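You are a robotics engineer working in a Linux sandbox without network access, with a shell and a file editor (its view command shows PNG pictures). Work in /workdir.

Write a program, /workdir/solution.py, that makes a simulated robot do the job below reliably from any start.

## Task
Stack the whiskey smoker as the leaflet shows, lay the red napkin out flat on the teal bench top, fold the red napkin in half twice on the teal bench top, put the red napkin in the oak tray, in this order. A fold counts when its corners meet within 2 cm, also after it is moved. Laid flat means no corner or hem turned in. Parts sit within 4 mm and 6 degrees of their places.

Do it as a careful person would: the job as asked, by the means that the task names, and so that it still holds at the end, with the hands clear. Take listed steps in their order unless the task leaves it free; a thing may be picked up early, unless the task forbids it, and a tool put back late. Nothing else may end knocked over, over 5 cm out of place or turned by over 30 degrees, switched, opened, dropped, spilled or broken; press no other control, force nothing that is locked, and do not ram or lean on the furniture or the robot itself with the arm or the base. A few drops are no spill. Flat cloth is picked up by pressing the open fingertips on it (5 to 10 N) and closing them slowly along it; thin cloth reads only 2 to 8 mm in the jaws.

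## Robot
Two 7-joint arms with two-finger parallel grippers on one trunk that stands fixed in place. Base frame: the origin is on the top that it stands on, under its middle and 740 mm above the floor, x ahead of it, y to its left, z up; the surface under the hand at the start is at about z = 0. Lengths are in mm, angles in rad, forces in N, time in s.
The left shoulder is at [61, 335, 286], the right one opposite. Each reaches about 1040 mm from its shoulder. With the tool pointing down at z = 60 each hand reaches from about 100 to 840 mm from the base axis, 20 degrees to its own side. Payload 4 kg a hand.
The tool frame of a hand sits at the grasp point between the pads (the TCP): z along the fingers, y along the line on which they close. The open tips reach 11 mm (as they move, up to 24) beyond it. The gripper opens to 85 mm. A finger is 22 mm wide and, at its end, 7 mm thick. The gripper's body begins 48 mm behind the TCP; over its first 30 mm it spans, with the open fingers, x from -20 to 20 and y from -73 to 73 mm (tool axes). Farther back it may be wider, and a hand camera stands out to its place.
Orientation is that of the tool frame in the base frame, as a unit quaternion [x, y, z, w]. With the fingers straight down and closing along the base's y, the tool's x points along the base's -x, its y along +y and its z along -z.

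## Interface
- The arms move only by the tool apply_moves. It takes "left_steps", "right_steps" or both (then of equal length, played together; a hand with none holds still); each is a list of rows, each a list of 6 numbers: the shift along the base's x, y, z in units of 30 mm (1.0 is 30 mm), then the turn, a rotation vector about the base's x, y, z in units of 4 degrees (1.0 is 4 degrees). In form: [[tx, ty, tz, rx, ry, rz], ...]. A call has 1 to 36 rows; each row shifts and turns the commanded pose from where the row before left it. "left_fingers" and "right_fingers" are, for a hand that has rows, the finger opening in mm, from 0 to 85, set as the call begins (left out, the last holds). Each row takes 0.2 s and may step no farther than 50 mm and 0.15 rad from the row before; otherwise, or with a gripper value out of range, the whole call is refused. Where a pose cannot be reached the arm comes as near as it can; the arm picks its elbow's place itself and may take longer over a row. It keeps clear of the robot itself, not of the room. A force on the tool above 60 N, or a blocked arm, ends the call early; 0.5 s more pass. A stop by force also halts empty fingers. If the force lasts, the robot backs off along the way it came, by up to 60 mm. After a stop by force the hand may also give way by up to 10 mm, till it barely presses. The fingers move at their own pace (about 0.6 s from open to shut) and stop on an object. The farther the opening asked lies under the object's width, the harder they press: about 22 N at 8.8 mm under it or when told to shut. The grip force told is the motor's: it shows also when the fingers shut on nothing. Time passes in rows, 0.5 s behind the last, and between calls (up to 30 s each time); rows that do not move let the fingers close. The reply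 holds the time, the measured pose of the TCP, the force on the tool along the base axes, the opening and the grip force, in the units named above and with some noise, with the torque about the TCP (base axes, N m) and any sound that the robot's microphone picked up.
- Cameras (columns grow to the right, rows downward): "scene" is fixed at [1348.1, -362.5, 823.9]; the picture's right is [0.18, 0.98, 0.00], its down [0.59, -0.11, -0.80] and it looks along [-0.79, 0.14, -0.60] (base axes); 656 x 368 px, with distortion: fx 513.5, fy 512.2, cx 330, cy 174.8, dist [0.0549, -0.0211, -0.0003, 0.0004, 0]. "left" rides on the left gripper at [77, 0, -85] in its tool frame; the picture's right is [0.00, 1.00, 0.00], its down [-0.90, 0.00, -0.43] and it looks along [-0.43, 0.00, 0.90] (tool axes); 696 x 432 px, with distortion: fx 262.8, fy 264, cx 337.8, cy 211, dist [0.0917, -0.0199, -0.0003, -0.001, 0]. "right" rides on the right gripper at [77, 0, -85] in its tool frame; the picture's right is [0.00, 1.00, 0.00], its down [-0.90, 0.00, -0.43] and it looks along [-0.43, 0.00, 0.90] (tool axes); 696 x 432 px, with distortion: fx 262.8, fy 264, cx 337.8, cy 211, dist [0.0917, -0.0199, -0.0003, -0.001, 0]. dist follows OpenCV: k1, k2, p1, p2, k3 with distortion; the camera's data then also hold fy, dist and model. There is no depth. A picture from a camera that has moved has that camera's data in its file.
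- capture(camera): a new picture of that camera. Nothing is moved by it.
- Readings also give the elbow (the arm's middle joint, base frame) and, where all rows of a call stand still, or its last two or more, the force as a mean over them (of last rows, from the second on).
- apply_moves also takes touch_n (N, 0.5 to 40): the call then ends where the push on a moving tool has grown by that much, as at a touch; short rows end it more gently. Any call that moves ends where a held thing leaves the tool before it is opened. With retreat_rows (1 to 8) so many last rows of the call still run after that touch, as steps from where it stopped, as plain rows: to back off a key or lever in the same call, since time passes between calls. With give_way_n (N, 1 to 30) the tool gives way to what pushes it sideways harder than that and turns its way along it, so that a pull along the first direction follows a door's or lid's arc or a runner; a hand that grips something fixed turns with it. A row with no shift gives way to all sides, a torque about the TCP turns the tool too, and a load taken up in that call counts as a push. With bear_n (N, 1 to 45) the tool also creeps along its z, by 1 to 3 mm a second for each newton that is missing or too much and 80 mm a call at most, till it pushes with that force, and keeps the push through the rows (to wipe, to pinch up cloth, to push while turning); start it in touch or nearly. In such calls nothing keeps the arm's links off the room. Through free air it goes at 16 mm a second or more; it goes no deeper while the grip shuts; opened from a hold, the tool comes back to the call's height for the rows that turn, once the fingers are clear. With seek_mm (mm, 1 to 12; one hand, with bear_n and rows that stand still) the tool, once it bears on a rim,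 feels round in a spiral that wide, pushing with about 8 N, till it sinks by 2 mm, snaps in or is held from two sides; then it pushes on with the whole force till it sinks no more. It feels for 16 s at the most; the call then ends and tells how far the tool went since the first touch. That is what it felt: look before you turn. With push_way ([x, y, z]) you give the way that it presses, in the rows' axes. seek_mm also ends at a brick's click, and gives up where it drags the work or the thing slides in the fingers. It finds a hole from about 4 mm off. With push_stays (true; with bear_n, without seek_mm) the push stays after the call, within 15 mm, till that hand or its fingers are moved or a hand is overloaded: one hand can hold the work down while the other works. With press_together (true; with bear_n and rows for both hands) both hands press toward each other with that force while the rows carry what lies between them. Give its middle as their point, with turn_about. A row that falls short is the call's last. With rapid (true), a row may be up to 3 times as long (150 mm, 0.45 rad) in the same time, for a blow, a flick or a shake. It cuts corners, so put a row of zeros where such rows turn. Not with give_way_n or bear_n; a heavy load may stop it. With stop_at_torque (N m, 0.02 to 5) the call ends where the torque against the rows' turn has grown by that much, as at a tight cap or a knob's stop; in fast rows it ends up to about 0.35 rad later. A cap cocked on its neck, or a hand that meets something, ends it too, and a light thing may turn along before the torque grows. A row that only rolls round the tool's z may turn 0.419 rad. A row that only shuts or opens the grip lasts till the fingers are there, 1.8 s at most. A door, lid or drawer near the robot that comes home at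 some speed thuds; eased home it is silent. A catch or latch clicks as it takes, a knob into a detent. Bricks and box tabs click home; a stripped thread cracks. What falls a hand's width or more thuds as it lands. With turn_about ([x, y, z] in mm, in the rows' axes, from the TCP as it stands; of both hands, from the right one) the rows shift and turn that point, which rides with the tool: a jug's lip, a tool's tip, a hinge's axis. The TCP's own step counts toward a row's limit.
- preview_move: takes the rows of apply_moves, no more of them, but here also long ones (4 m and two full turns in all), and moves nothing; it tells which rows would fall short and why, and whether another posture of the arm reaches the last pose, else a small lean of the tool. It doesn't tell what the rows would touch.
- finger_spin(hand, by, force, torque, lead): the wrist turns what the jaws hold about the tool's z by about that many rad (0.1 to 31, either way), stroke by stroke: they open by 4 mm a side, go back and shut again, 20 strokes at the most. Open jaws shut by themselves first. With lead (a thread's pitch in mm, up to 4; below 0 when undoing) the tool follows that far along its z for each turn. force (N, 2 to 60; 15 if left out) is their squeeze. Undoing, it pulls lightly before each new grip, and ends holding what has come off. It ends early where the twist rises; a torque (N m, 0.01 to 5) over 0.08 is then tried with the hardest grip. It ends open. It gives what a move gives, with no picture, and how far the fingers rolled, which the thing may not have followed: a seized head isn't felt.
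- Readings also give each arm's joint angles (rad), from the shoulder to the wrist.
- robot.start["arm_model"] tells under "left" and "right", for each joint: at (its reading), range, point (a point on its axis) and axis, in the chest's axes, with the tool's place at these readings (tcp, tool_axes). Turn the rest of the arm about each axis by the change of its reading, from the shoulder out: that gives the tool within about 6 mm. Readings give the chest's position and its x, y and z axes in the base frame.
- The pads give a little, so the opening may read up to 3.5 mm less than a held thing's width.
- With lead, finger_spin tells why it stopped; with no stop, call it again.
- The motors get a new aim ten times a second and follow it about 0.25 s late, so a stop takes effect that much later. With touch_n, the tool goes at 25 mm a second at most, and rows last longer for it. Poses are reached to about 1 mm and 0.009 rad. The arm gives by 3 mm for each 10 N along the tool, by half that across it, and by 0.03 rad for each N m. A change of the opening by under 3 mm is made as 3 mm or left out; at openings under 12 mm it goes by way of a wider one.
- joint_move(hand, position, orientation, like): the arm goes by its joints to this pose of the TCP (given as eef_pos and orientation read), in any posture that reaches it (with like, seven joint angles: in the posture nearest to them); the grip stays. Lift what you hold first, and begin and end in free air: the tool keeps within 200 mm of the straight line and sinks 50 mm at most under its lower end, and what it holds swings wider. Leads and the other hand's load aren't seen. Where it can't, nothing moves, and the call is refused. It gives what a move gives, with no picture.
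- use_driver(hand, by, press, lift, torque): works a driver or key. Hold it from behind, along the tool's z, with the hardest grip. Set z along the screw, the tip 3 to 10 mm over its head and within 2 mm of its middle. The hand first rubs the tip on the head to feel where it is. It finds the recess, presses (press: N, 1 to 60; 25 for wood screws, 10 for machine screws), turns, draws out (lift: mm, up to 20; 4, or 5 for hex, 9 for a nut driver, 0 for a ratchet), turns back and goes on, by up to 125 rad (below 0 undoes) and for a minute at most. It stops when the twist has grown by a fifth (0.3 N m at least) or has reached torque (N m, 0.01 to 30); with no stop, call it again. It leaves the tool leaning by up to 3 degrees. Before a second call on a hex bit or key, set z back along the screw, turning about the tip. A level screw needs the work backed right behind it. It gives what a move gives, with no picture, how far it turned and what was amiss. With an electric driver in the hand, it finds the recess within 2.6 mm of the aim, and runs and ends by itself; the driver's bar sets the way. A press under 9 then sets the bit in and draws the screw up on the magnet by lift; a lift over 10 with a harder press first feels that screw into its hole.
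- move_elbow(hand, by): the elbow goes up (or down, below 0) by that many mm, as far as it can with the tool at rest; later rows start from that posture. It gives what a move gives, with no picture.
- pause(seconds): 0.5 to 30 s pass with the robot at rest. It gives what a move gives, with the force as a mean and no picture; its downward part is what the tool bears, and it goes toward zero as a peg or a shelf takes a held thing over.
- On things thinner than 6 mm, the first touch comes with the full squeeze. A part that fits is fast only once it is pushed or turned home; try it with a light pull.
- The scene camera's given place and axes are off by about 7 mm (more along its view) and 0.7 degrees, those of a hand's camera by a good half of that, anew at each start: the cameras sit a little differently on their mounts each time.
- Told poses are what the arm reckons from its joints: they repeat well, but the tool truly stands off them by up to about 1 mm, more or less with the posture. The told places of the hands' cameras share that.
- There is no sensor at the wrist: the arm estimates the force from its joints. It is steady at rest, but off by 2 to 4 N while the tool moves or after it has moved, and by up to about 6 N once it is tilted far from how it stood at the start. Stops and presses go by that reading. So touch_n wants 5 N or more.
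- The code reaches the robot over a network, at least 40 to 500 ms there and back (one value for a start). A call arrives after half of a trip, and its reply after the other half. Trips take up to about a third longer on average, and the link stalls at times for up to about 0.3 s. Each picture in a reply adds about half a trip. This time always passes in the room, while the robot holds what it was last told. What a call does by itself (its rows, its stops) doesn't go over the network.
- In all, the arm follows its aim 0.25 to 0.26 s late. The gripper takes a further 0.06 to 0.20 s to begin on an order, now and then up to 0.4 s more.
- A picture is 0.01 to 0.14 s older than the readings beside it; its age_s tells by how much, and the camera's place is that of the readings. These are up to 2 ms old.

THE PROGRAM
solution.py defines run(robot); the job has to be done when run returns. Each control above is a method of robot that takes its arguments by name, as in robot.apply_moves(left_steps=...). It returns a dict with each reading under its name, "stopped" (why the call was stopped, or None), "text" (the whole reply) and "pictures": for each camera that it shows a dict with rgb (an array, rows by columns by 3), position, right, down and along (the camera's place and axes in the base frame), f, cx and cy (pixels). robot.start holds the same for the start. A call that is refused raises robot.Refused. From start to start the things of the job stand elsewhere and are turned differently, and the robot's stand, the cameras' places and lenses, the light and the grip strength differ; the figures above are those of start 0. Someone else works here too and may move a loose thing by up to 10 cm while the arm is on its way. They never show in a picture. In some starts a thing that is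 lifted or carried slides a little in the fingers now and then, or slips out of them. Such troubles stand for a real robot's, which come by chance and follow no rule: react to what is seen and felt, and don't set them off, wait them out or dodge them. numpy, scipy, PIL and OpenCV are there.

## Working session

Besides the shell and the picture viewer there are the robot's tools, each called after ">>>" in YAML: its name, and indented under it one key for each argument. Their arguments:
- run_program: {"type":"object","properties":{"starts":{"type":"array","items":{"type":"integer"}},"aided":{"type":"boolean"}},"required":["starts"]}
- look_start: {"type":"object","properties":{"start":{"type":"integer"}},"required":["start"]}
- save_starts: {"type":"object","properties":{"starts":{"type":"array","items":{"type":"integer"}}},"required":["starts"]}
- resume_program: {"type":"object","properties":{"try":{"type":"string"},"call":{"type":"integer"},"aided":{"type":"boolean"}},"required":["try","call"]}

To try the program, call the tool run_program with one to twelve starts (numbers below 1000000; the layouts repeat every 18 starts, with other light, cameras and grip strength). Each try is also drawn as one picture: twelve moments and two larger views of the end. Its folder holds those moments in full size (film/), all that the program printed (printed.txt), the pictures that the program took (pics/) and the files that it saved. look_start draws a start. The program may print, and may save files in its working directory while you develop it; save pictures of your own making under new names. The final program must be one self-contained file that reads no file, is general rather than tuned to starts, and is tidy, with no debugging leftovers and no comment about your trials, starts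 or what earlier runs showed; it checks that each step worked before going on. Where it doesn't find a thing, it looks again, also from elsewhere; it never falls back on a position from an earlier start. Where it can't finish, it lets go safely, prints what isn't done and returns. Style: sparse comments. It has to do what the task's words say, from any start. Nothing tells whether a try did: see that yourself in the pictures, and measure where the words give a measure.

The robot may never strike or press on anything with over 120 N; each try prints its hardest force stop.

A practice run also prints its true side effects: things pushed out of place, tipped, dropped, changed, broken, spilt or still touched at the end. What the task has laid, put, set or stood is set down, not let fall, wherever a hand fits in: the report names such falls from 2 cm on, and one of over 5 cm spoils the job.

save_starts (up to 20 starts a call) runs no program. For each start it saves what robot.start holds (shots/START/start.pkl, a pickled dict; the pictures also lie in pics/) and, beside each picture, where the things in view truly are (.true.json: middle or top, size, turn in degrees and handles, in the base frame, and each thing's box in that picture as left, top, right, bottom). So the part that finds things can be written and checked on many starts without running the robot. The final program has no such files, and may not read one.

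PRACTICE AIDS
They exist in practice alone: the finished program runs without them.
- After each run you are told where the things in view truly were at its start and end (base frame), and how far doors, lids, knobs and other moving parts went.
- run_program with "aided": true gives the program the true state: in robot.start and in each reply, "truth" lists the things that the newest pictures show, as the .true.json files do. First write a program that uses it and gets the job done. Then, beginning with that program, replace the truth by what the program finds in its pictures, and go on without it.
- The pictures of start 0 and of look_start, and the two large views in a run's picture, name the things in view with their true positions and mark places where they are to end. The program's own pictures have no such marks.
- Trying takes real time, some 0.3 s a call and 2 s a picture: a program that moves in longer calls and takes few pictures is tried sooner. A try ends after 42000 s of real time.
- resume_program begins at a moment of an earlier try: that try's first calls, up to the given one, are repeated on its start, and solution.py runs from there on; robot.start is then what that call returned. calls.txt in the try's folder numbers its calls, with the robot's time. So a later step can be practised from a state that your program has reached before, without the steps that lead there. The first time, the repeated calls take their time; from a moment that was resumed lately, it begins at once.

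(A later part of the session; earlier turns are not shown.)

>>> run_program:
  starts: [118,119,120,121,122,123,124,125,126,127,128,129]
  aided: true

```text
start 118: the program ran to its end; ended at 107 s after 56 calls; force stops 0; side effects: sm chimney is still touched; sm tray is still touched; picture: runs/054_start118/film.png
truly, at the start (base frame, mm): slate coaster middle [613.0, -176.0, 9.0], turned 108.0 degrees; tasting glass middle [786.0, -241.0, 33.0], turned 147.0 degrees; smoker chimney middle [659.0, -411.0, 18.0], turned 167.0 degrees; chip basket middle [532.0, -369.0, 12.0], turned 110.0 degrees; smoker lid middle [495.0, -277.0, 16.0], turned 148.0 degrees; red napkin middle [398.0, -69.0, 21.0], its own corners [[453.0, -134.0, 1.0], [340.0, -124.0, 1.0], [337.0, 47.0, 1.0], [497.0, -27.0, 1.0]], 31% lying open; teal bench top top [318.0, -177.0, 0.0], turned 135.0 degrees; tray top [173.0, 152.0, 6.0], turned 135.0 degrees; leaflet middle [440.0, -507.0, 133.0], turned 127.0 degrees
truly, at the end (base frame, mm): slate coaster middle [685.0, -252.0, 9.0], turned 104.0 degrees; tasting glass middle [685.0, -251.0, 44.0], turned 151.0 degrees; smoker chimney middle [678.0, -446.0, 96.0], turned 75.0 degrees; chip basket middle [532.0, -369.0, 12.0], turned 110.0 degrees; smoker lid middle [495.0, -277.0, 16.0], turned 148.0 degrees; red napkin middle [398.0, -69.0, 21.0], its own corners [[453.0, -134.0, 1.0], [340.0, -124.0, 1.0], [337.0, 47.0, 1.0], [497.0, -27.0, 1.0]], 31% lying open; teal bench top top [318.0, -177.0, 0.0], turned 135.0 degrees; tray top [166.0, 153.0, 6.0], turned 136.0 degrees; leaflet middle [440.0, -507.0, 133.0], turned 127.0 degrees; oak tray middle [166.0, 153.0, 12.0], turned 136.0 degrees
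an arm was stopped on its way: stopped in row 14 (right hand): the arm was blocked (forearm on something outside); the commanded pose is now the measured one

start 119: the program ran to its end; ended at 247 s after 114 calls; force stops 0; side effects: none; picture: runs/054_start119/film.png
truly, at the start (base frame, mm): slate coaster middle [629.0, -223.0, 9.0], turned 116.0 degrees; tasting glass middle [745.0, -310.0, 33.0], turned 147.0 degrees; smoker chimney middle [664.0, -400.0, 18.0], turned 123.0 degrees; chip basket middle [547.0, -320.0, 12.0], turned 129.0 degrees; smoker lid middle [460.0, -311.0, 16.0], turned 138.0 degrees; red napkin middle [398.0, -69.0, 21.0], its own corners [[453.0, -134.0, 1.0], [340.0, -124.0, 1.0], [337.0, 47.0, 1.0], [497.0, -27.0, 1.0]], 31% lying open; teal bench top top [318.0, -177.0, 0.0], turned 135.0 degrees; tray top [173.0, 152.0, 6.0], turned 135.0 degrees; leaflet middle [439.0, -551.0, 133.0], turned 140.0 degrees
truly, at the end (base frame, mm): slate coaster middle [675.0, -258.0, 9.0], turned 119.0 degrees; tasting glass middle [674.0, -258.0, 44.0], turned 160.0 degrees; smoker chimney middle [674.0, -258.0, 87.0], turned 111.0 degrees; chip basket middle [547.0, -315.0, 12.0], turned 130.0 degrees; smoker lid middle [460.0, -311.0, 16.0], turned 138.0 degrees; red napkin middle [398.0, -69.0, 21.0], its own corners [[453.0, -134.0, 1.0], [340.0, -124.0, 1.0], [337.0, 47.0, 1.0], [497.0, -27.0, 1.0]], 31% lying open; teal bench top top [318.0, -177.0, 0.0], turned 135.0 degrees; tray top [173.0, 152.0, 6.0], turned 135.0 degrees; leaflet middle [439.0, -551.0, 133.0], turned 140.0 degrees; oak tray middle [173.0, 152.0, 13.0], turned 135.0 degrees
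ok

start 120: the program ran to its end; ended at 235 s after 130 calls; force stops 0; side effects: none; picture: runs/054_start120/film.png
truly, at the start (base frame, mm): slate coaster middle [605.0, -236.0, 9.0], turned 110.0 degrees; tasting glass middle [753.0, -362.0, 33.0], turned 113.0 degrees; smoker chimney middle [635.0, -419.0, 18.0], turned 140.0 degrees; chip basket middle [549.0, -339.0, 12.0], turned 147.0 degrees; smoker lid middle [468.0, -308.0, 16.0], turned 145.0 degrees; red napkin middle [398.0, -69.0, 21.0], its own corners [[453.0, -134.0, 1.0], [340.0, -124.0, 1.0], [337.0, 47.0, 1.0], [497.0, -27.0, 1.0]], 31% lying open; teal bench top top [318.0, -177.0, 0.0], turned 135.0 degrees; tray top [173.0, 152.0, 6.0], turned 135.0 degrees; leaflet middle [406.0, -470.0, 133.0], turned 140.0 degrees; oak tray middle [173.0, 152.0, 13.0], turned 135.0 degrees
truly, at the end (base frame, mm): slate coaster middle [659.0, -280.0, 9.0], turned 107.0 degrees; tasting glass middle [658.0, -279.0, 44.0], turned 121.0 degrees; smoker chimney middle [659.0, -279.0, 87.0], turned 154.0 degrees; chip basket middle [659.0, -280.0, 103.0], turned 167.0 degrees; smoker lid middle [659.0, -279.0, 121.0], turned -154.0 degrees; red napkin middle [395.0, -69.0, 17.0], its own corners [[453.0, -136.0, 1.0], [339.0, -124.0, 1.0], [337.0, 47.0, 1.0], [497.0, -27.0, 1.0]], 33% lying open; teal bench top top [318.0, -177.0, 0.0], turned 135.0 degrees; tray top [173.0, 152.0, 6.0], turned 135.0 degrees; leaflet middle [406.0, -470.0, 133.0], turned 140.0 degrees; oak tray middle [173.0, 152.0, 13.0], turned 135.0 degrees
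ok

start 121: the program ran to its end; ended at 219 s after 101 calls; force stops 0; side effects: none; picture: runs/054_start121/film.png
truly, at the start (base frame, mm): slate coaster middle [654.0, -209.0, 9.0], turned 117.0 degrees; tasting glass middle [738.0, -324.0, 33.0], turned 132.0 degrees; smoker chimney middle [623.0, -433.0, 18.0], turned 155.0 degrees; chip basket middle [585.0, -316.0, 12.0], turned 120.0 degrees; smoker lid middle [493.0, -397.0, 16.0], turned 163.0 degrees; red napkin middle [398.0, -69.0, 21.0], its own corners [[453.0, -134.0, 1.0], [340.0, -124.0, 1.0], [337.0, 47.0, 1.0], [497.0, -27.0, 1.0]], 31% lying open; teal bench top top [318.0, -177.0, 0.0], turned 135.0 degrees; tray top [173.0, 152.0, 6.0], turned 135.0 degrees; leaflet middle [433.0, -565.0, 133.0], turned 130.0 degrees; oak tray middle [173.0, 152.0, 13.0], turned 135.0 degrees
truly, at the end (base frame, mm): slate coaster middle [691.0, -241.0, 9.0], turned 117.0 degrees; tasting glass middle [691.0, -240.0, 44.0], turned 145.0 degrees; smoker chimney middle [677.0, -513.0, 27.0], turned 150.0 degrees; chip basket middle [585.0, -316.0, 12.0], turned 120.0 degrees; smoker lid middle [493.0, -397.0, 16.0], turned 163.0 degrees; red napkin middle [398.0, -69.0, 21.0], its own corners [[453.0, -134.0, 1.0], [340.0, -124.0, 1.0], [337.0, 47.0, 1.0], [497.0, -27.0, 1.0]], 31% lying open; teal bench top top [318.0, -177.0, 0.0], turned 135.0 degrees; tray top [173.0, 152.0, 6.0], turned 135.0 degrees; leaflet middle [433.0, -565.0, 133.0], turned 130.0 degrees; oak tray middle [173.0, 152.0, 13.0], turned 135.0 degrees
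an arm was stopped on its way: stopped in row 14 (right hand): the arm was blocked (hand on something outside); the commanded pose is now the measured one

start 122: the program ran to its end; ended at 236 s after 138 calls; force stops 0; side effects: none; picture: runs/054_start122/film.png
truly, at the start (base frame, mm): slate coaster middle [576.0, -206.0, 9.0], turned 142.0 degrees; tasting glass middle [658.0, -335.0, 33.0], turned 131.0 degrees; smoker chimney middle [486.0, -413.0, 18.0], turned 116.0 degrees; chip basket middle [397.0, -351.0, 12.0], turned 155.0 degrees; smoker lid middle [453.0, -259.0, 16.0], turned 112.0 degrees; red napkin middle [398.0, -69.0, 21.0], its own corners [[453.0, -134.0, 1.0], [340.0, -124.0, 1.0], [337.0, 47.0, 1.0], [497.0, -27.0, 1.0]], 31% lying open; teal bench top top [318.0, -177.0, 0.0], turned 135.0 degrees; tray top [173.0, 152.0, 6.0], turned 135.0 degrees; leaflet middle [396.0, -550.0, 133.0], turned 135.0 degrees; oak tray middle [173.0, 152.0, 13.0], turned 135.0 degrees
truly, at the end (base frame, mm): slate coaster middle [653.0, -285.0, 9.0], turned 141.0 degrees; tasting glass middle [653.0, -284.0, 44.0], turned 151.0 degrees; smoker chimney middle [653.0, -284.0, 87.0], turned 131.0 degrees; chip basket middle [653.0, -284.0, 103.0], turned 147.0 degrees; smoker lid middle [653.0, -285.0, 121.0], turned 110.0 degrees; red napkin middle [394.0, -70.0, 17.0], its own corners [[452.0, -138.0, 1.0], [339.0, -124.0, 1.0], [337.0, 47.0, 1.0], [497.0, -27.0, 1.0]], 33% lying open; teal bench top top [318.0, -177.0, 0.0], turned 135.0 degrees; tray top [173.0, 152.0, 6.0], turned 135.0 degrees; leaflet middle [396.0, -550.0, 133.0], turned 135.0 degrees; oak tray middle [173.0, 152.0, 13.0], turned 135.0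 degrees
ok

start 123: the program ran to its end; ended at 111 s after 60 calls; force stops 0; side effects: sm chimney is still touched; sm tray is still touched; picture: runs/054_start123/film.png
truly, at the start (base frame, mm): slate coaster middle [668.0, -196.0, 9.0], turned 152.0 degrees; tasting glass middle [774.0, -303.0, 33.0], turned 160.0 degrees; smoker chimney middle [633.0, -416.0, 18.0], turned 112.0 degrees; chip basket middle [593.0, -317.0, 12.0], turned 100.0 degrees; smoker lid middle [483.0, -258.0, 16.0], turned 136.0 degrees; red napkin middle [398.0, -69.0, 21.0], its own corners [[453.0, -134.0, 1.0], [340.0, -124.0, 1.0], [337.0, 47.0, 1.0], [497.0, -27.0, 1.0]], 31% lying open; teal bench top top [318.0, -177.0, 0.0], turned 135.0 degrees; leaflet middle [425.0, -526.0, 133.0], turned 154.0 degrees
truly, at the end (base frame, mm): slate coaster middle [702.0, -232.0, 9.0], turned 153.0 degrees; tasting glass middle [702.0, -232.0, 44.0], turned 172.0 degrees; smoker chimney middle [693.0, -432.0, 100.0], turned 54.0 degrees; chip basket middle [593.0, -317.0, 12.0], turned 100.0 degrees; smoker lid middle [483.0, -258.0, 16.0], turned 136.0 degrees; red napkin middle [398.0, -69.0, 21.0], its own corners [[453.0, -134.0, 1.0], [340.0, -124.0, 1.0], [337.0, 47.0, 1.0], [497.0, -27.0, 1.0]], 31% lying open; teal bench top top [318.0, -177.0, 0.0], turned 135.0 degrees; tray top [168.0, 153.0, 6.0], turned 136.0 degrees; leaflet middle [425.0, -526.0, 133.0], turned 154.0 degrees; oak tray middle [168.0, 153.0, 12.0], turned 136.0 degrees
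an arm was stopped on its way: stopped in row 14 (right hand): the arm was blocked (forearm on something outside); the commanded pose is now the measured one

start 124: the program ran to its end; ended at 237 s after 118 calls; force stops 0; side effects: none; picture: runs/054_start124/film.png
truly, at the start (base frame, mm): slate coaster middle [662.0, -182.0, 9.0], turned 110.0 degrees; tasting glass middle [762.0, -348.0, 33.0], turned 119.0 degrees; smoker chimney middle [638.0, -471.0, 18.0], turned 158.0 degrees; chip basket middle [429.0, -332.0, 12.0], turned 121.0 degrees; smoker lid middle [466.0, -236.0, 16.0], turned 144.0 degrees; red napkin middle [398.0, -69.0, 21.0], its own corners [[453.0, -134.0, 1.0], [340.0, -124.0, 1.0], [337.0, 47.0, 1.0], [497.0, -27.0, 1.0]], 31% lying open; teal bench top top [318.0, -177.0, 0.0], turned 135.0 degrees; tray top [173.0, 152.0, 6.0], turned 135.0 degrees; leaflet middle [401.0, -543.0, 133.0], turned 144.0 degrees; oak tray middle [173.0, 152.0, 13.0], turned 135.0 degrees
truly, at the end (base frame, mm): slate coaster middle [711.0, -224.0, 9.0], turned 107.0 degrees; tasting glass middle [711.0, -223.0, 44.0], turned 130.0 degrees; smoker chimney middle [703.0, -492.0, 18.0], turned -150.0 degrees; chip basket middle [429.0, -332.0, 12.0], turned 121.0 degrees; smoker lid middle [466.0, -236.0, 16.0], turned 144.0 degrees; red napkin middle [398.0, -69.0, 21.0], its own corners [[453.0, -134.0, 1.0], [340.0, -124.0, 1.0], [337.0, 47.0, 1.0], [497.0, -27.0, 1.0]], 31% lying open; teal bench top top [318.0, -177.0, 0.0], turned 135.0 degrees; tray top [173.0, 152.0, 6.0], turned 135.0 degrees; leaflet middle [401.0, -543.0, 133.0], turned 144.0 degrees; oak tray middle [173.0, 152.0, 13.0], turned 135.0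 degrees
an arm was stopped on its way: stopped in row 14 (right hand): the arm was blocked (hand on something outside); the commanded pose is now the measured one

start 125: the program ran to its end; ended at 276 s after 138 calls; force stops 0; side effects: none; picture: runs/054_start125/film.png
truly, at the start (base frame, mm): slate coaster middle [623.0, -128.0, 9.0], turned 158.0 degrees; tasting glass middle [736.0, -229.0, 33.0], turned 124.0 degrees; smoker chimney middle [683.0, -404.0, 18.0], turned 156.0 degrees; chip basket middle [641.0, -323.0, 12.0], turned 97.0 degrees; smoker lid middle [551.0, -269.0, 16.0], turned 104.0 degrees; red napkin middle [398.0, -69.0, 21.0], its own corners [[453.0, -134.0, 1.0], [340.0, -124.0, 1.0], [337.0, 47.0, 1.0], [497.0, -27.0, 1.0]], 31% lying open; teal bench top top [318.0, -177.0, 0.0], turned 135.0 degrees; leaflet middle [413.0, -463.0, 133.0], turned 128.0 degrees
truly, at the end (base frame, mm): slate coaster middle [716.0, -218.0, 9.0], turned 158.0 degrees; tasting glass middle [715.0, -217.0, 44.0], turned 133.0 degrees; smoker chimney middle [715.0, -216.0, 87.0], turned 36.0 degrees; chip basket middle [641.0, -323.0, 12.0], turned 97.0 degrees; smoker lid middle [551.0, -269.0, 16.0], turned 104.0 degrees; red napkin middle [398.0, -69.0, 20.0], its own corners [[453.0, -134.0, 1.0], [340.0, -124.0, 1.0], [337.0, 47.0, 1.0], [497.0, -27.0, 1.0]], 31% lying open; teal bench top top [318.0, -177.0, 0.0], turned 135.0 degrees; tray top [173.0, 152.0, 6.0], turned 135.0 degrees; leaflet middle [413.0, -463.0, 133.0], turned 128.0 degrees; oak tray middle [173.0, 152.0, 13.0], turned 135.0 degrees
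ok

start 126: the program ran to its end; ended at 216 s after 98 calls; force stops 1, the hardest at 63 N; side effects: none; picture: runs/054_start126/film.png
truly, at the start (base frame, mm): slate coaster middle [655.0, -147.0, 9.0], turned 132.0 degrees; tasting glass middle [657.0, -324.0, 33.0], turned 142.0 degrees; smoker chimney middle [587.0, -459.0, 18.0], turned 145.0 degrees; chip basket middle [500.0, -401.0, 12.0], turned 111.0 degrees; smoker lid middle [518.0, -288.0, 16.0], turned 101.0 degrees; red napkin middle [398.0, -69.0, 21.0], its own corners [[453.0, -134.0, 1.0], [340.0, -124.0, 1.0], [337.0, 47.0, 1.0], [497.0, -27.0, 1.0]], 31% lying open; teal bench top top [318.0, -177.0, 0.0], turned 135.0 degrees; leaflet middle [433.0, -564.0, 133.0], turned 133.0 degrees
truly, at the end (base frame, mm): slate coaster middle [720.0, -214.0, 9.0], turned 134.0 degrees; tasting glass middle [720.0, -214.0, 44.0], turned 160.0 degrees; smoker chimney middle [766.0, -498.0, 18.0], turned -48.0 degrees; chip basket middle [500.0, -401.0, 12.0], turned 111.0 degrees; smoker lid middle [518.0, -288.0, 16.0], turned 101.0 degrees; red napkin middle [398.0, -69.0, 21.0], its own corners [[453.0, -134.0, 1.0], [340.0, -124.0, 1.0], [337.0, 47.0, 1.0], [497.0, -27.0, 1.0]], 31% lying open; teal bench top top [318.0, -177.0, 0.0], turned 135.0 degrees; tray top [173.0, 152.0, 6.0], turned 135.0 degrees; leaflet middle [433.0, -564.0, 133.0], turned 133.0 degrees; oak tray middle [173.0, 152.0, 13.0], turned 135.0 degrees
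an arm was stopped on its way: stopped in row 15 (right hand): the force on the tool passed its limit at 63 N (the readings are from after the stop); the commanded pose is now the measured one

start 127: the program ran to its end; ended at 297 s after 137 calls; force stops 0; side effects: none; picture: runs/054_start127/film.png
truly, at the start (base frame, mm): slate coaster middle [656.0, -227.0, 9.0], turned 155.0 degrees; tasting glass middle [729.0, -394.0, 33.0], turned 121.0 degrees; smoker chimney middle [650.0, -440.0, 18.0], turned 133.0 degrees; chip basket middle [570.0, -326.0, 12.0], turned 152.0 degrees; smoker lid middle [516.0, -246.0, 16.0], turned 134.0 degrees; red napkin middle [398.0, -69.0, 21.0], its own corners [[453.0, -134.0, 1.0], [340.0, -124.0, 1.0], [337.0, 47.0, 1.0], [497.0, -27.0, 1.0]], 31% lying open; teal bench top top [318.0, -177.0, 0.0], turned 135.0 degrees; tray top [173.0, 152.0, 6.0], turned 135.0 degrees; leaflet middle [406.0, -484.0, 133.0], turned 150.0 degrees; oak tray middle [173.0, 152.0, 13.0], turned 135.0 degrees
truly, at the end (base frame, mm): slate coaster middle [685.0, -250.0, 9.0], turned 154.0 degrees; tasting glass middle [684.0, -250.0, 44.0], turned 136.0 degrees; smoker chimney middle [684.0, -249.0, 87.0], turned 76.0 degrees; chip basket middle [570.0, -326.0, 12.0], turned 152.0 degrees; smoker lid middle [516.0, -246.0, 16.0], turned 134.0 degrees; red napkin middle [398.0, -69.0, 21.0], its own corners [[453.0, -134.0, 1.0], [340.0, -124.0, 1.0], [337.0, 47.0, 1.0], [497.0, -27.0, 1.0]], 31% lying open; teal bench top top [318.0, -177.0, 0.0], turned 135.0 degrees; tray top [173.0, 152.0, 6.0], turned 135.0 degrees; leaflet middle [406.0, -484.0, 133.0], turned 150.0 degrees; oak tray middle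 [173.0, 152.0, 13.0], turned 135.0 degrees
ok

start 128: the program ran to its end; ended at 173 s after 84 calls; force stops 0; side effects: none; picture: runs/054_start128/film.png
truly, at the start (base frame, mm): slate coaster middle [586.0, -248.0, 9.0], turned 144.0 degrees; tasting glass middle [740.0, -219.0, 33.0], turned 102.0 degrees; smoker chimney middle [705.0, -340.0, 18.0], turned 163.0 degrees; chip basket middle [564.0, -416.0, 12.0], turned 151.0 degrees; smoker lid middle [467.0, -295.0, 16.0], turned 140.0 degrees; red napkin middle [398.0, -69.0, 21.0], its own corners [[453.0, -134.0, 1.0], [340.0, -124.0, 1.0], [337.0, 47.0, 1.0], [497.0, -27.0, 1.0]], 31% lying open; teal bench top top [318.0, -177.0, 0.0], turned 135.0 degrees; tray top [173.0, 152.0, 6.0], turned 135.0 degrees; leaflet middle [442.0, -504.0, 133.0], turned 134.0 degrees
truly, at the end (base frame, mm): slate coaster middle [599.0, -327.0, 9.0], turned 142.0 degrees; tasting glass middle [599.0, -326.0, 44.0], turned 100.0 degrees; smoker chimney middle [884.0, -379.0, 18.0], turned -5.0 degrees; smoker lid middle [467.0, -295.0, 16.0], turned 140.0 degrees; red napkin middle [398.0, -69.0, 21.0], its own corners [[453.0, -134.0, 1.0], [340.0, -124.0, 1.0], [337.0, 47.0, 1.0], [497.0, -27.0, 1.0]], 31% lying open; teal bench top top [318.0, -177.0, 0.0], turned 135.0 degrees; tray top [173.0, 152.0, 6.0], turned 135.0 degrees; oak tray middle [173.0, 152.0, 13.0], turned 135.0 degrees
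an arm was stopped on its way: stopped in row 15 (right hand): the arm was blocked (hand on something outside); the commanded pose is now the measured one

start 129: the program ran to its end; ended at 260 s after 131 calls; force stops 0; side effects: none; picture: runs/054_start129/film.png
truly, at the start (base frame, mm): slate coaster middle [594.0, -215.0, 9.0], turned 125.0 degrees; tasting glass middle [728.0, -304.0, 33.0], turned 160.0 degrees; smoker chimney middle [594.0, -460.0, 18.0], turned 141.0 degrees; chip basket middle [562.0, -324.0, 12.0], turned 134.0 degrees; smoker lid middle [469.0, -297.0, 16.0], turned 124.0 degrees; red napkin middle [398.0, -69.0, 21.0], its own corners [[453.0, -134.0, 1.0], [340.0, -124.0, 1.0], [337.0, 47.0, 1.0], [497.0, -27.0, 1.0]], 31% lying open; teal bench top top [318.0, -177.0, 0.0], turned 135.0 degrees; tray top [173.0, 152.0, 6.0], turned 135.0 degrees; leaflet middle [454.0, -549.0, 133.0], turned 138.0 degrees
truly, at the end (base frame, mm): slate coaster middle [669.0, -266.0, 9.0], turned 124.0 degrees; tasting glass middle [668.0, -266.0, 44.0], turned 171.0 degrees; smoker chimney middle [669.0, -266.0, 87.0], turned 162.0 degrees; chip basket middle [668.0, -266.0, 103.0], turned 154.0 degrees; smoker lid middle [668.0, -267.0, 121.0], turned -104.0 degrees; red napkin middle [398.0, -69.0, 21.0], its own corners [[453.0, -134.0, 1.0], [340.0, -124.0, 1.0], [337.0, 47.0, 1.0], [497.0, -27.0, 1.0]], 31% lying open; teal bench top top [318.0, -177.0, 0.0], turned 135.0 degrees; tray top [173.0, 152.0, 6.0], turned 135.0 degrees; leaflet middle [454.0, -549.0, 133.0], turned 138.0 degrees; oak tray middle [173.0, 152.0, 13.0], turned 135.0 degrees
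ok
```

```bash
cd /workdir; for d in runs/054_*; do echo == ${d: -3}; grep 'POSE\|TOPPLED' $d/log.txt | sed 's/POSE smoker//' | cut -c1-110; grep -B3 FAILED $d/log.txt | grep -v FAILED | cut -c1-150; done
```

```text
== 118
 #55 t102 r(-439.7 -99.7 170.2 h96 p0 r0 s0) w41.6 g30 Fz-0  
 #56 t107 r(-438.1 -94.7 97.6 h67 p86 r-30 s0) w41.6 g30 Fz-2  in row 14 (right hand): the arm was blocked (forearm on someth
   J [[0.7, -0.0, -0.0, 1.6, -0.1, 1.6, 1.6], [1.2, 2.0, 1.4, 2.0, 0.2, -0.2, -2.3]] was [-0.3, 0.8, -0.3, 1.0, 0.2, 1.3, -0.7]
== 119
 chimney v19 [-471.9, -134.9, 20.0] tilt 1 az 102 share 0.73 true [-471.8, -136.7, 18.0] 0
 chimney v25 [-422.3, -118.8, 26.8] tilt 118 az 93 share 0.89 true [-423.1, -120.2, 27.0] 115
TOPPLED
 chimney v30 [-364.0, -136.2, 19.0] tilt 1 az 15 share 0.96 true [-364.3, -137.5, 18.0] 0
== 120
 lid v25 [-185.2, 37.6, 18.1] tilt 3 az 74 share 0.97 true [-185.1, 38.1, 16.0] 0
TOPPLED
 lid v30 [-218.7, -71.5, 17.6] tilt 6 az 86 share 0.96 true [-219.1, -70.8, 16.0] 0
== 121
 chimney v19 [-401.4, -102.2, 17.4] tilt 178 az 43 share 0.99 true [-401.0, -102.4, 18.0] 180
TOPPLED
 chimney v24 [-420.6, -100.1, 17.1] tilt 178 az 171 share 0.99 true [-420.8, -99.6, 18.0] 180
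  look right v029 look_for
 #101 t219 r(-612.7 -156.0 154.4 h73 p9 r-3 s0) w84.3 g0 Fz2  in row 14 (right hand): the arm was blocked (hand on something
   J [[0.6, -0.0, -0.1, 1.6, -0.1, 1.6, 1.6], [-0.3, 1.1, 0.3, 0.6, -0.2, 1.3, -0.6]] was [-0.1, 0.8, 0.6, 1.1, -0.4, 1.4, -1.9]
== 122
 lid v27 [-188.6, 38.3, 17.7] tilt 5 az 29 share 0.97 true [-189.9, 37.9, 16.0] 0
TOPPLED
 lid v32 [-218.3, -79.5, 17.5] tilt 3 az -141 share 0.96 true [-218.7, -79.3, 16.0] 0
== 123
 #59 t106 r(-440.2 -80.3 169.6 h97 p-0 r-0 s0) w42.0 g37 Fz0  
 #60 t111 r(-438.7 -76.9 102.1 h64 p87 r-33 s0) w41.6 g37 Fz-1  in row 14 (right hand): the arm was blocked (forearm on someth
   J [[0.6, -0.0, -0.1, 1.6, -0.1, 1.6, 1.6], [1.2, 2.0, 1.5, 2.0, 0.2, -0.2, -2.3]] was [-0.2, 0.9, -0.1, 1.0, 0.1, 1.3, -0.6]
== 124
 chimney v19 [-383.3, -91.8, 18.1] tilt 176 az -169 share 0.95 true
TOPPLED
 chimney v24 [-382.7, -101.4, 18.1] tilt 180 az -169 share 0.84 true
 chimney v29 [-444.5, -107.5, 18.1] tilt 180 az -160 share 0.89 true
  look right v034 look_for
 #118 t237 r(-620.0 -132.9 153.9 h75 p12 r-5 s0) w84.0 g0 Fz-3  in row 14 (right hand): the arm was blocked (hand on something
   J [[0.6, -0.0, -0.1, 1.6, -0.1, 1.6, 1.6], [-0.3, 1.1, 0.3, 0.6, -0.2, 1.3, -0.7]] was [-0.2, 0.8, 0.5, 0.9, -0.3, 1.5, -2.0]
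== 125
 chimney v19 [-140.8, 33.5, 15.5] tilt 178 az -44 share 1.00 true
TOPPLED
 chimney v24 [-160.3, 40.1, 15.5] tilt 178 az -48 share 1.00 true [-159.9, 39.9, 18.0] 180
 chimney v29 [-240.7, -0.2, 24.7] tilt 122 az -19 share 0.86 true [-239.8, -0.4, 27.0] 115
 chimney v34 [-152.7, 47.9, 16.7] tilt 0 az -52 share 1.00 true [-151.4, 48.4, 18.0] 0
== 126
 chimney v19 [-385.5, -58.7, 15.8] tilt 178 az 44 share 0.99 true
TOPPLED
 chimney v24 [-304.9, -90.8, 15.3] tilt 178 az -67 share 1.00 true [-304.5, -90.8, 18.0] 180
 #96 t211 r(-550.4 -160.4 108.5 h-8 p0 r0 s0) w83.8 g0 Fz1  
  look right v029 look_for
 #98 t216 r(-643.0 -80.0 153.2 h80 p14 r-12 s0) w84.5 g0 Fz4  in row 15 (right hand): the force on the tool passed its limit
== 127
 chimney v19 [-422.0, -86.9, 17.2] tilt 178 az 6 share 0.99 true
TOPPLED
 chimney v24 [-419.7, -79.7, 17.1] tilt 177 az -81 share 0.97 true [-418.7, -78.9, 18.0] 180
 chimney v29 [-478.2, -43.7, 25.2] tilt 118 az -123 share 0.90 true [-477.4, -42.8, 27.0] 115
 chimney v34 [-448.3, -80.1, 18.9] tilt 0 az 164 share 0.93 true [-447.7, -79.6, 18.0] 0
== 128
 chimney v19 [-418.1, 67.3, 19.0] tilt 3 az -79 share 0.92 true [-417.4, 67.3, 18.0] 0
TOPPLED
  look right v025 look_for
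 #84 t173 r(-647.2 95.3 149.8 h83 p29 r-26 s0) w85.3 g0 Fz-1  in row 15 (right hand): the arm was blocked (hand on something
   J [[0.6, -0.0, -0.1, 1.6, -0.1, 1.6, 1.6], [-0.1, 1.2, 0.0, 0.5, -0.1, 0.7, -0.6]] was [-0.1, 1.2, 0.2, 0.5, -0.2, 1.3, -2.1]
== 129
 lid v25 [-457.2, -109.2, 18.9] tilt 1 az -26 share 0.99 true [-456.5, -109.5, 16.0] 0
TOPPLED
 lid v30 [-255.8, -89.6, 18.2] tilt 4 az 51 share 0.99 true [-255.8, -90.2, 16.0] 0
```

View /workdir/runs/054_start126/film.png

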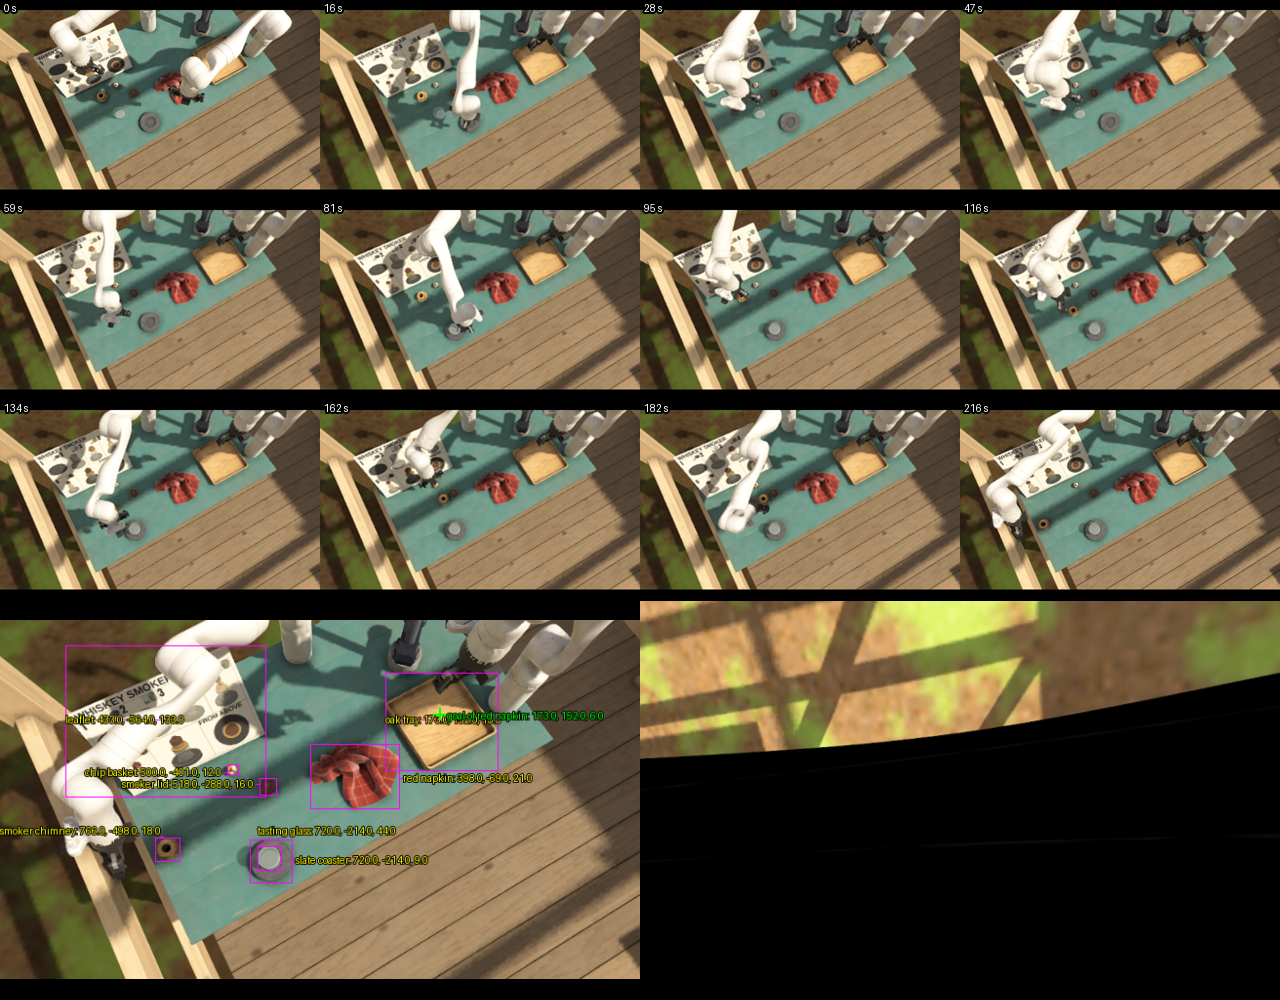

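```bash
cd /workdir && for s in 121 124 126 125; do echo == $s; awk '/TOPPLED/{f=1} f' runs/054_start$s/log.txt | awk '/> turn_up/{p=1} /> look_around/{p=0; getline; print} p' | grep -v '  look \|^> \|^<' | cut -c1-135; done
```

```text
== 121
 #81 t165 r(-416.9 -191.1 108.4 h-3 p-0 r0 s0) w84.0 g0 Fz2  
 #89 t186 r(-460.3 -105.6 93.4 h81 p-26 r-4 s0) w84.0 g0 Fz2  
 #90 t190 r(-425.8 -100.3 32.3 h82 p-30 r0 s0) w84.0 g0 Fz1 {'touch_n': 9} 
 #91 t191 r(-425.9 -100.5 32.3 h82 p-30 r-0 s0) w61.5 g27 Fz1  
 #92 t196 r(-439.4 -99.5 76.2 h96 p62 r-0 s0) w61.5 g27 Fz3  
 #93 t199 r(-440.6 -100.7 35.5 h95 p62 r-0 s0) w61.5 g28 Fz2 {'touch_n': 7} in row 11 (right hand): the force on the tool changed by as
 #94 t201 r(-440.7 -100.9 35.5 h96 p62 r0 s0) w84.3 g0 Fz2  
 #95 t206 r(-396.0 -105.2 201.4 h96 p0 r0 s0) w84.3 g0 Fz0  
 #96 t207 r(-396.6 -105.1 200.4 h96 p0 r0 s0) w84.3 g0 Fz2  
   J [[-0.0, 0.7, 0.2, 1.2, -0.1, 1.3, -0.5]] was [-0.0, 0.7, 0.2, 1.2, -0.1, 1.3, -0.5]
 #97 t209 r(-403.2 -127.5 298.7 h125 p7 r-0 s0) w84.3 g0 Fz1  
 #99 t214 r(-488.1 -228.4 200.1 h-11 p0 r0 s0) w84.3 g0 Fz1  
== 124
 #80 t146 r(-381.3 -193.8 140.8 h-1 p-0 r-0 s0) w84.0 g0 Fz-1  
 #88 t164 r(-418.7 -86.4 95.0 h114 p-22 r-2 s0) w84.4 g0 Fz-0  
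 #89 t168 r(-387.3 -98.7 33.3 h114 p-30 r-0 s0) w84.0 g0 Fz-2 {'touch_n': 9} 
 #90 t169 r(-387.3 -98.8 33.3 h114 p-30 r-0 s0) w60.4 g39 Fz-1  
 #91 t174 r(-380.1 -100.4 75.7 h79 p62 r0 s0) w60.4 g39 Fz-2  
 #92 t177 r(-380.3 -100.8 35.0 h79 p62 r0 s0) w60.4 g38 Fz-3 {'touch_n': 7} in row 11 (right hand): the force on the tool changed by as
 #93 t178 r(-380.3 -100.8 35.0 h79 p62 r0 s0) w84.0 g0 Fz-3  
 #94 t182 r(-336.3 -91.7 201.8 h79 p0 r0 s0) w84.0 g0 Fz-1  
 #95 t183 r(-336.7 -92.1 201.0 h79 p0 r0 s0) w84.0 g0 Fz-1  
   J [[-0.1, 0.6, -0.1, 1.3, 0.1, 1.2, -1.0]] was [-0.1, 0.6, -0.1, 1.3, 0.1, 1.2, -1.0]
 #96 t185 r(-381.0 -101.6 299.8 h130 p8 r0 s0) w84.0 g0 Fz-0  
 #98 t190 r(-438.8 -196.9 198.9 h-6 p0 r-0 s0) w84.0 g0 Fz-0  
 #106 t209 r(-481.0 -121.9 93.3 h70 p-27 r-3 s0) w84.0 g0 Fz-2  
 #107 t212 r(-449.6 -109.1 35.1 h70 p-30 r-0 s0) w84.0 g0 Fz0 {'touch_n': 9} 
 #108 t214 r(-449.8 -109.2 35.3 h70 p-30 r-0 s0) w60.8 g41 Fz0  
 #109 t218 r(-439.8 -99.1 74.2 h76 p62 r1 s0) w60.8 g41 Fz-4  
 #110 t221 r(-440.5 -99.5 34.6 h76 p62 r1 s0) w60.4 g38 Fz-2 {'touch_n': 7} in row 10 (right hand): the force on the tool changed by as
 #111 t222 r(-440.4 -100.2 34.6 h75 p62 r-0 s0) w84.0 g0 Fz-2  
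 #112 t226 r(-397.8 -89.1 200.9 h76 p-0 r-0 s0) w84.0 g0 Fz-1  
 #113 t226 r(-397.6 -89.3 200.3 h76 p-0 r-0 s0) w84.0 g0 Fz-1  
   J [[-0.0, 0.7, 0.1, 1.1, -0.1, 1.3, -0.9]] was [-0.0, 0.7, 0.1, 1.1, -0.1, 1.3, -0.9]
 #114 t229 r(-401.4 -128.2 300.4 h126 p8 r0 s0) w84.0 g0 Fz1  
 #116 t233 r(-499.4 -205.7 230.0 h-10 p-0 r-0 s0) w84.0 g0 Fz-2  
== 126
 #78 t162 r(-311.3 -183.3 110.0 h5 p0 r0 s0) w83.8 g0 Fz1  
 #86 t182 r(-335.8 -65.3 92.1 h130 p-30 r0 s0) w83.8 g0 Fz3  
 #87 t185 r(-308.5 -87.5 31.2 h130 p-30 r-0 s0) w83.8 g0 Fz-1 {'touch_n': 9} 
 #88 t187 r(-308.6 -87.4 31.1 h131 p-30 r-0 s0) w61.1 g28 Fz-0  
 #89 t193 r(-500.0 -80.5 77.0 h94 p62 r-0 s0) w61.1 g28 Fz1  
 #90 t196 r(-499.7 -78.9 33.0 h94 p62 r-0 s0) w60.2 g25 Fz2 {'touch_n': 7} in row 11 (right hand): the force on the tool changed by as 
 #91 t198 r(-500.1 -80.1 33.0 h94 p62 r0 s0) w83.8 g0 Fz0  
 #92 t202 r(-455.2 -82.4 199.0 h95 p-0 r1 s0) w83.8 g0 Fz0  
 #93 t203 r(-455.3 -82.4 199.3 h95 p-0 r0 s0) w83.8 g0 Fz0  
   J [[-0.1, 0.9, 0.2, 0.9, -0.1, 1.4, -0.5]] was [-0.1, 0.9, 0.2, 0.9, -0.1, 1.4, -0.5]
 #94 t205 r(-411.0 -139.9 300.4 h124 p8 r0 s0) w83.8 g0 Fz1  
 #96 t211 r(-550.4 -160.4 108.5 h-8 p0 r0 s0) w83.8 g0 Fz1  
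== 125
 #81 t151 r(-200.4 -42.8 108.4 h27 p0 r0 s0) w84.5 g0 Fz1  
 #89 t168 r(-178.4 75.3 90.8 h152 p-26 r-0 s0) w84.5 g0 Fz1  
 #90 t172 r(-162.0 43.7 30.9 h152 p-30 r0 s0) w84.5 g0 Fz2 {'touch_n': 9} 
 #91 t173 r(-162.1 44.0 31.2 h152 p-30 r0 s0) w61.3 g41 Fz2  
 #92 t181 r(-179.9 60.6 74.8 h86 p62 r-0 s0) w61.3 g42 Fz-2  
 #93 t184 r(-179.4 59.6 35.2 h86 p62 r-0 s0) w61.3 g41 Fz-2 {'touch_n': 7} in row 10 (right hand): the force on the tool changed by as 
 #94 t185 r(-179.6 59.6 35.3 h85 p62 r-0 s0) w84.0 g0 Fz-2  
 #95 t189 r(-135.7 63.1 201.0 h86 p-0 r-0 s0) w84.0 g0 Fz2  
 #96 t191 r(-135.8 63.3 200.5 h86 p-0 r-0 s0) w84.0 g0 Fz1  
   J [[0.3, 0.7, -0.3, 1.3, 0.2, 1.2, -1.4]] was [0.1, 0.8, -0.7, 1.3, 0.5, 1.3, -1.6]
 #97 t194 r(-177.7 55.7 300.2 h156 p8 r0 s0) w84.0 g0 Fz0  
 #99 t198 r(-266.8 -81.8 109.8 h18 p0 r0 s0) w84.0 g0 Fz2  
 #107 t215 r(-238.2 -6.2 108.5 h162 p-0 r-0 s0) w84.0 g0 Fz0  
 #108 t218 r(-238.8 -6.2 37.9 h162 p-0 r0 s0) w84.0 g0 Fz3 {'touch_n': 9} 
 #109 t220 r(-239.0 -6.1 38.3 h162 p-0 r0 s0) w62.1 g43 Fz3  
 #110 t226 r(-180.0 60.2 75.1 h86 p62 r0 s0) w62.1 g42 Fz-4  
 #111 t229 r(-179.6 60.4 30.7 h86 p63 r0 s0) w61.6 g43 Fz-3 {'touch_n': 7} in row 12 (right hand): the force on the tool changed by as 
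 #112 t230 r(-179.6 60.4 30.7 h86 p62 r-0 s0) w84.5 g0 Fz-2  
 #113 t234 r(-135.7 63.6 200.8 h86 p0 r-0 s0) w84.5 g0 Fz2  
 #114 t235 r(-135.4 63.1 200.9 h86 p-0 r-0 s0) w84.5 g0 Fz1  
   J [[0.2, 0.7, -0.3, 1.3, 0.2, 1.2, -1.4]] was [0.0, 0.8, -0.8, 1.2, 0.5, 1.3, -1.7]
 #115 t238 r(-177.8 55.6 299.8 h156 p8 r0 s0) w84.5 g0 Fz-1  
 #117 t243 r(-195.7 -34.6 109.8 h28 p-0 r0 s0) w84.5 g0 Fz0  
```

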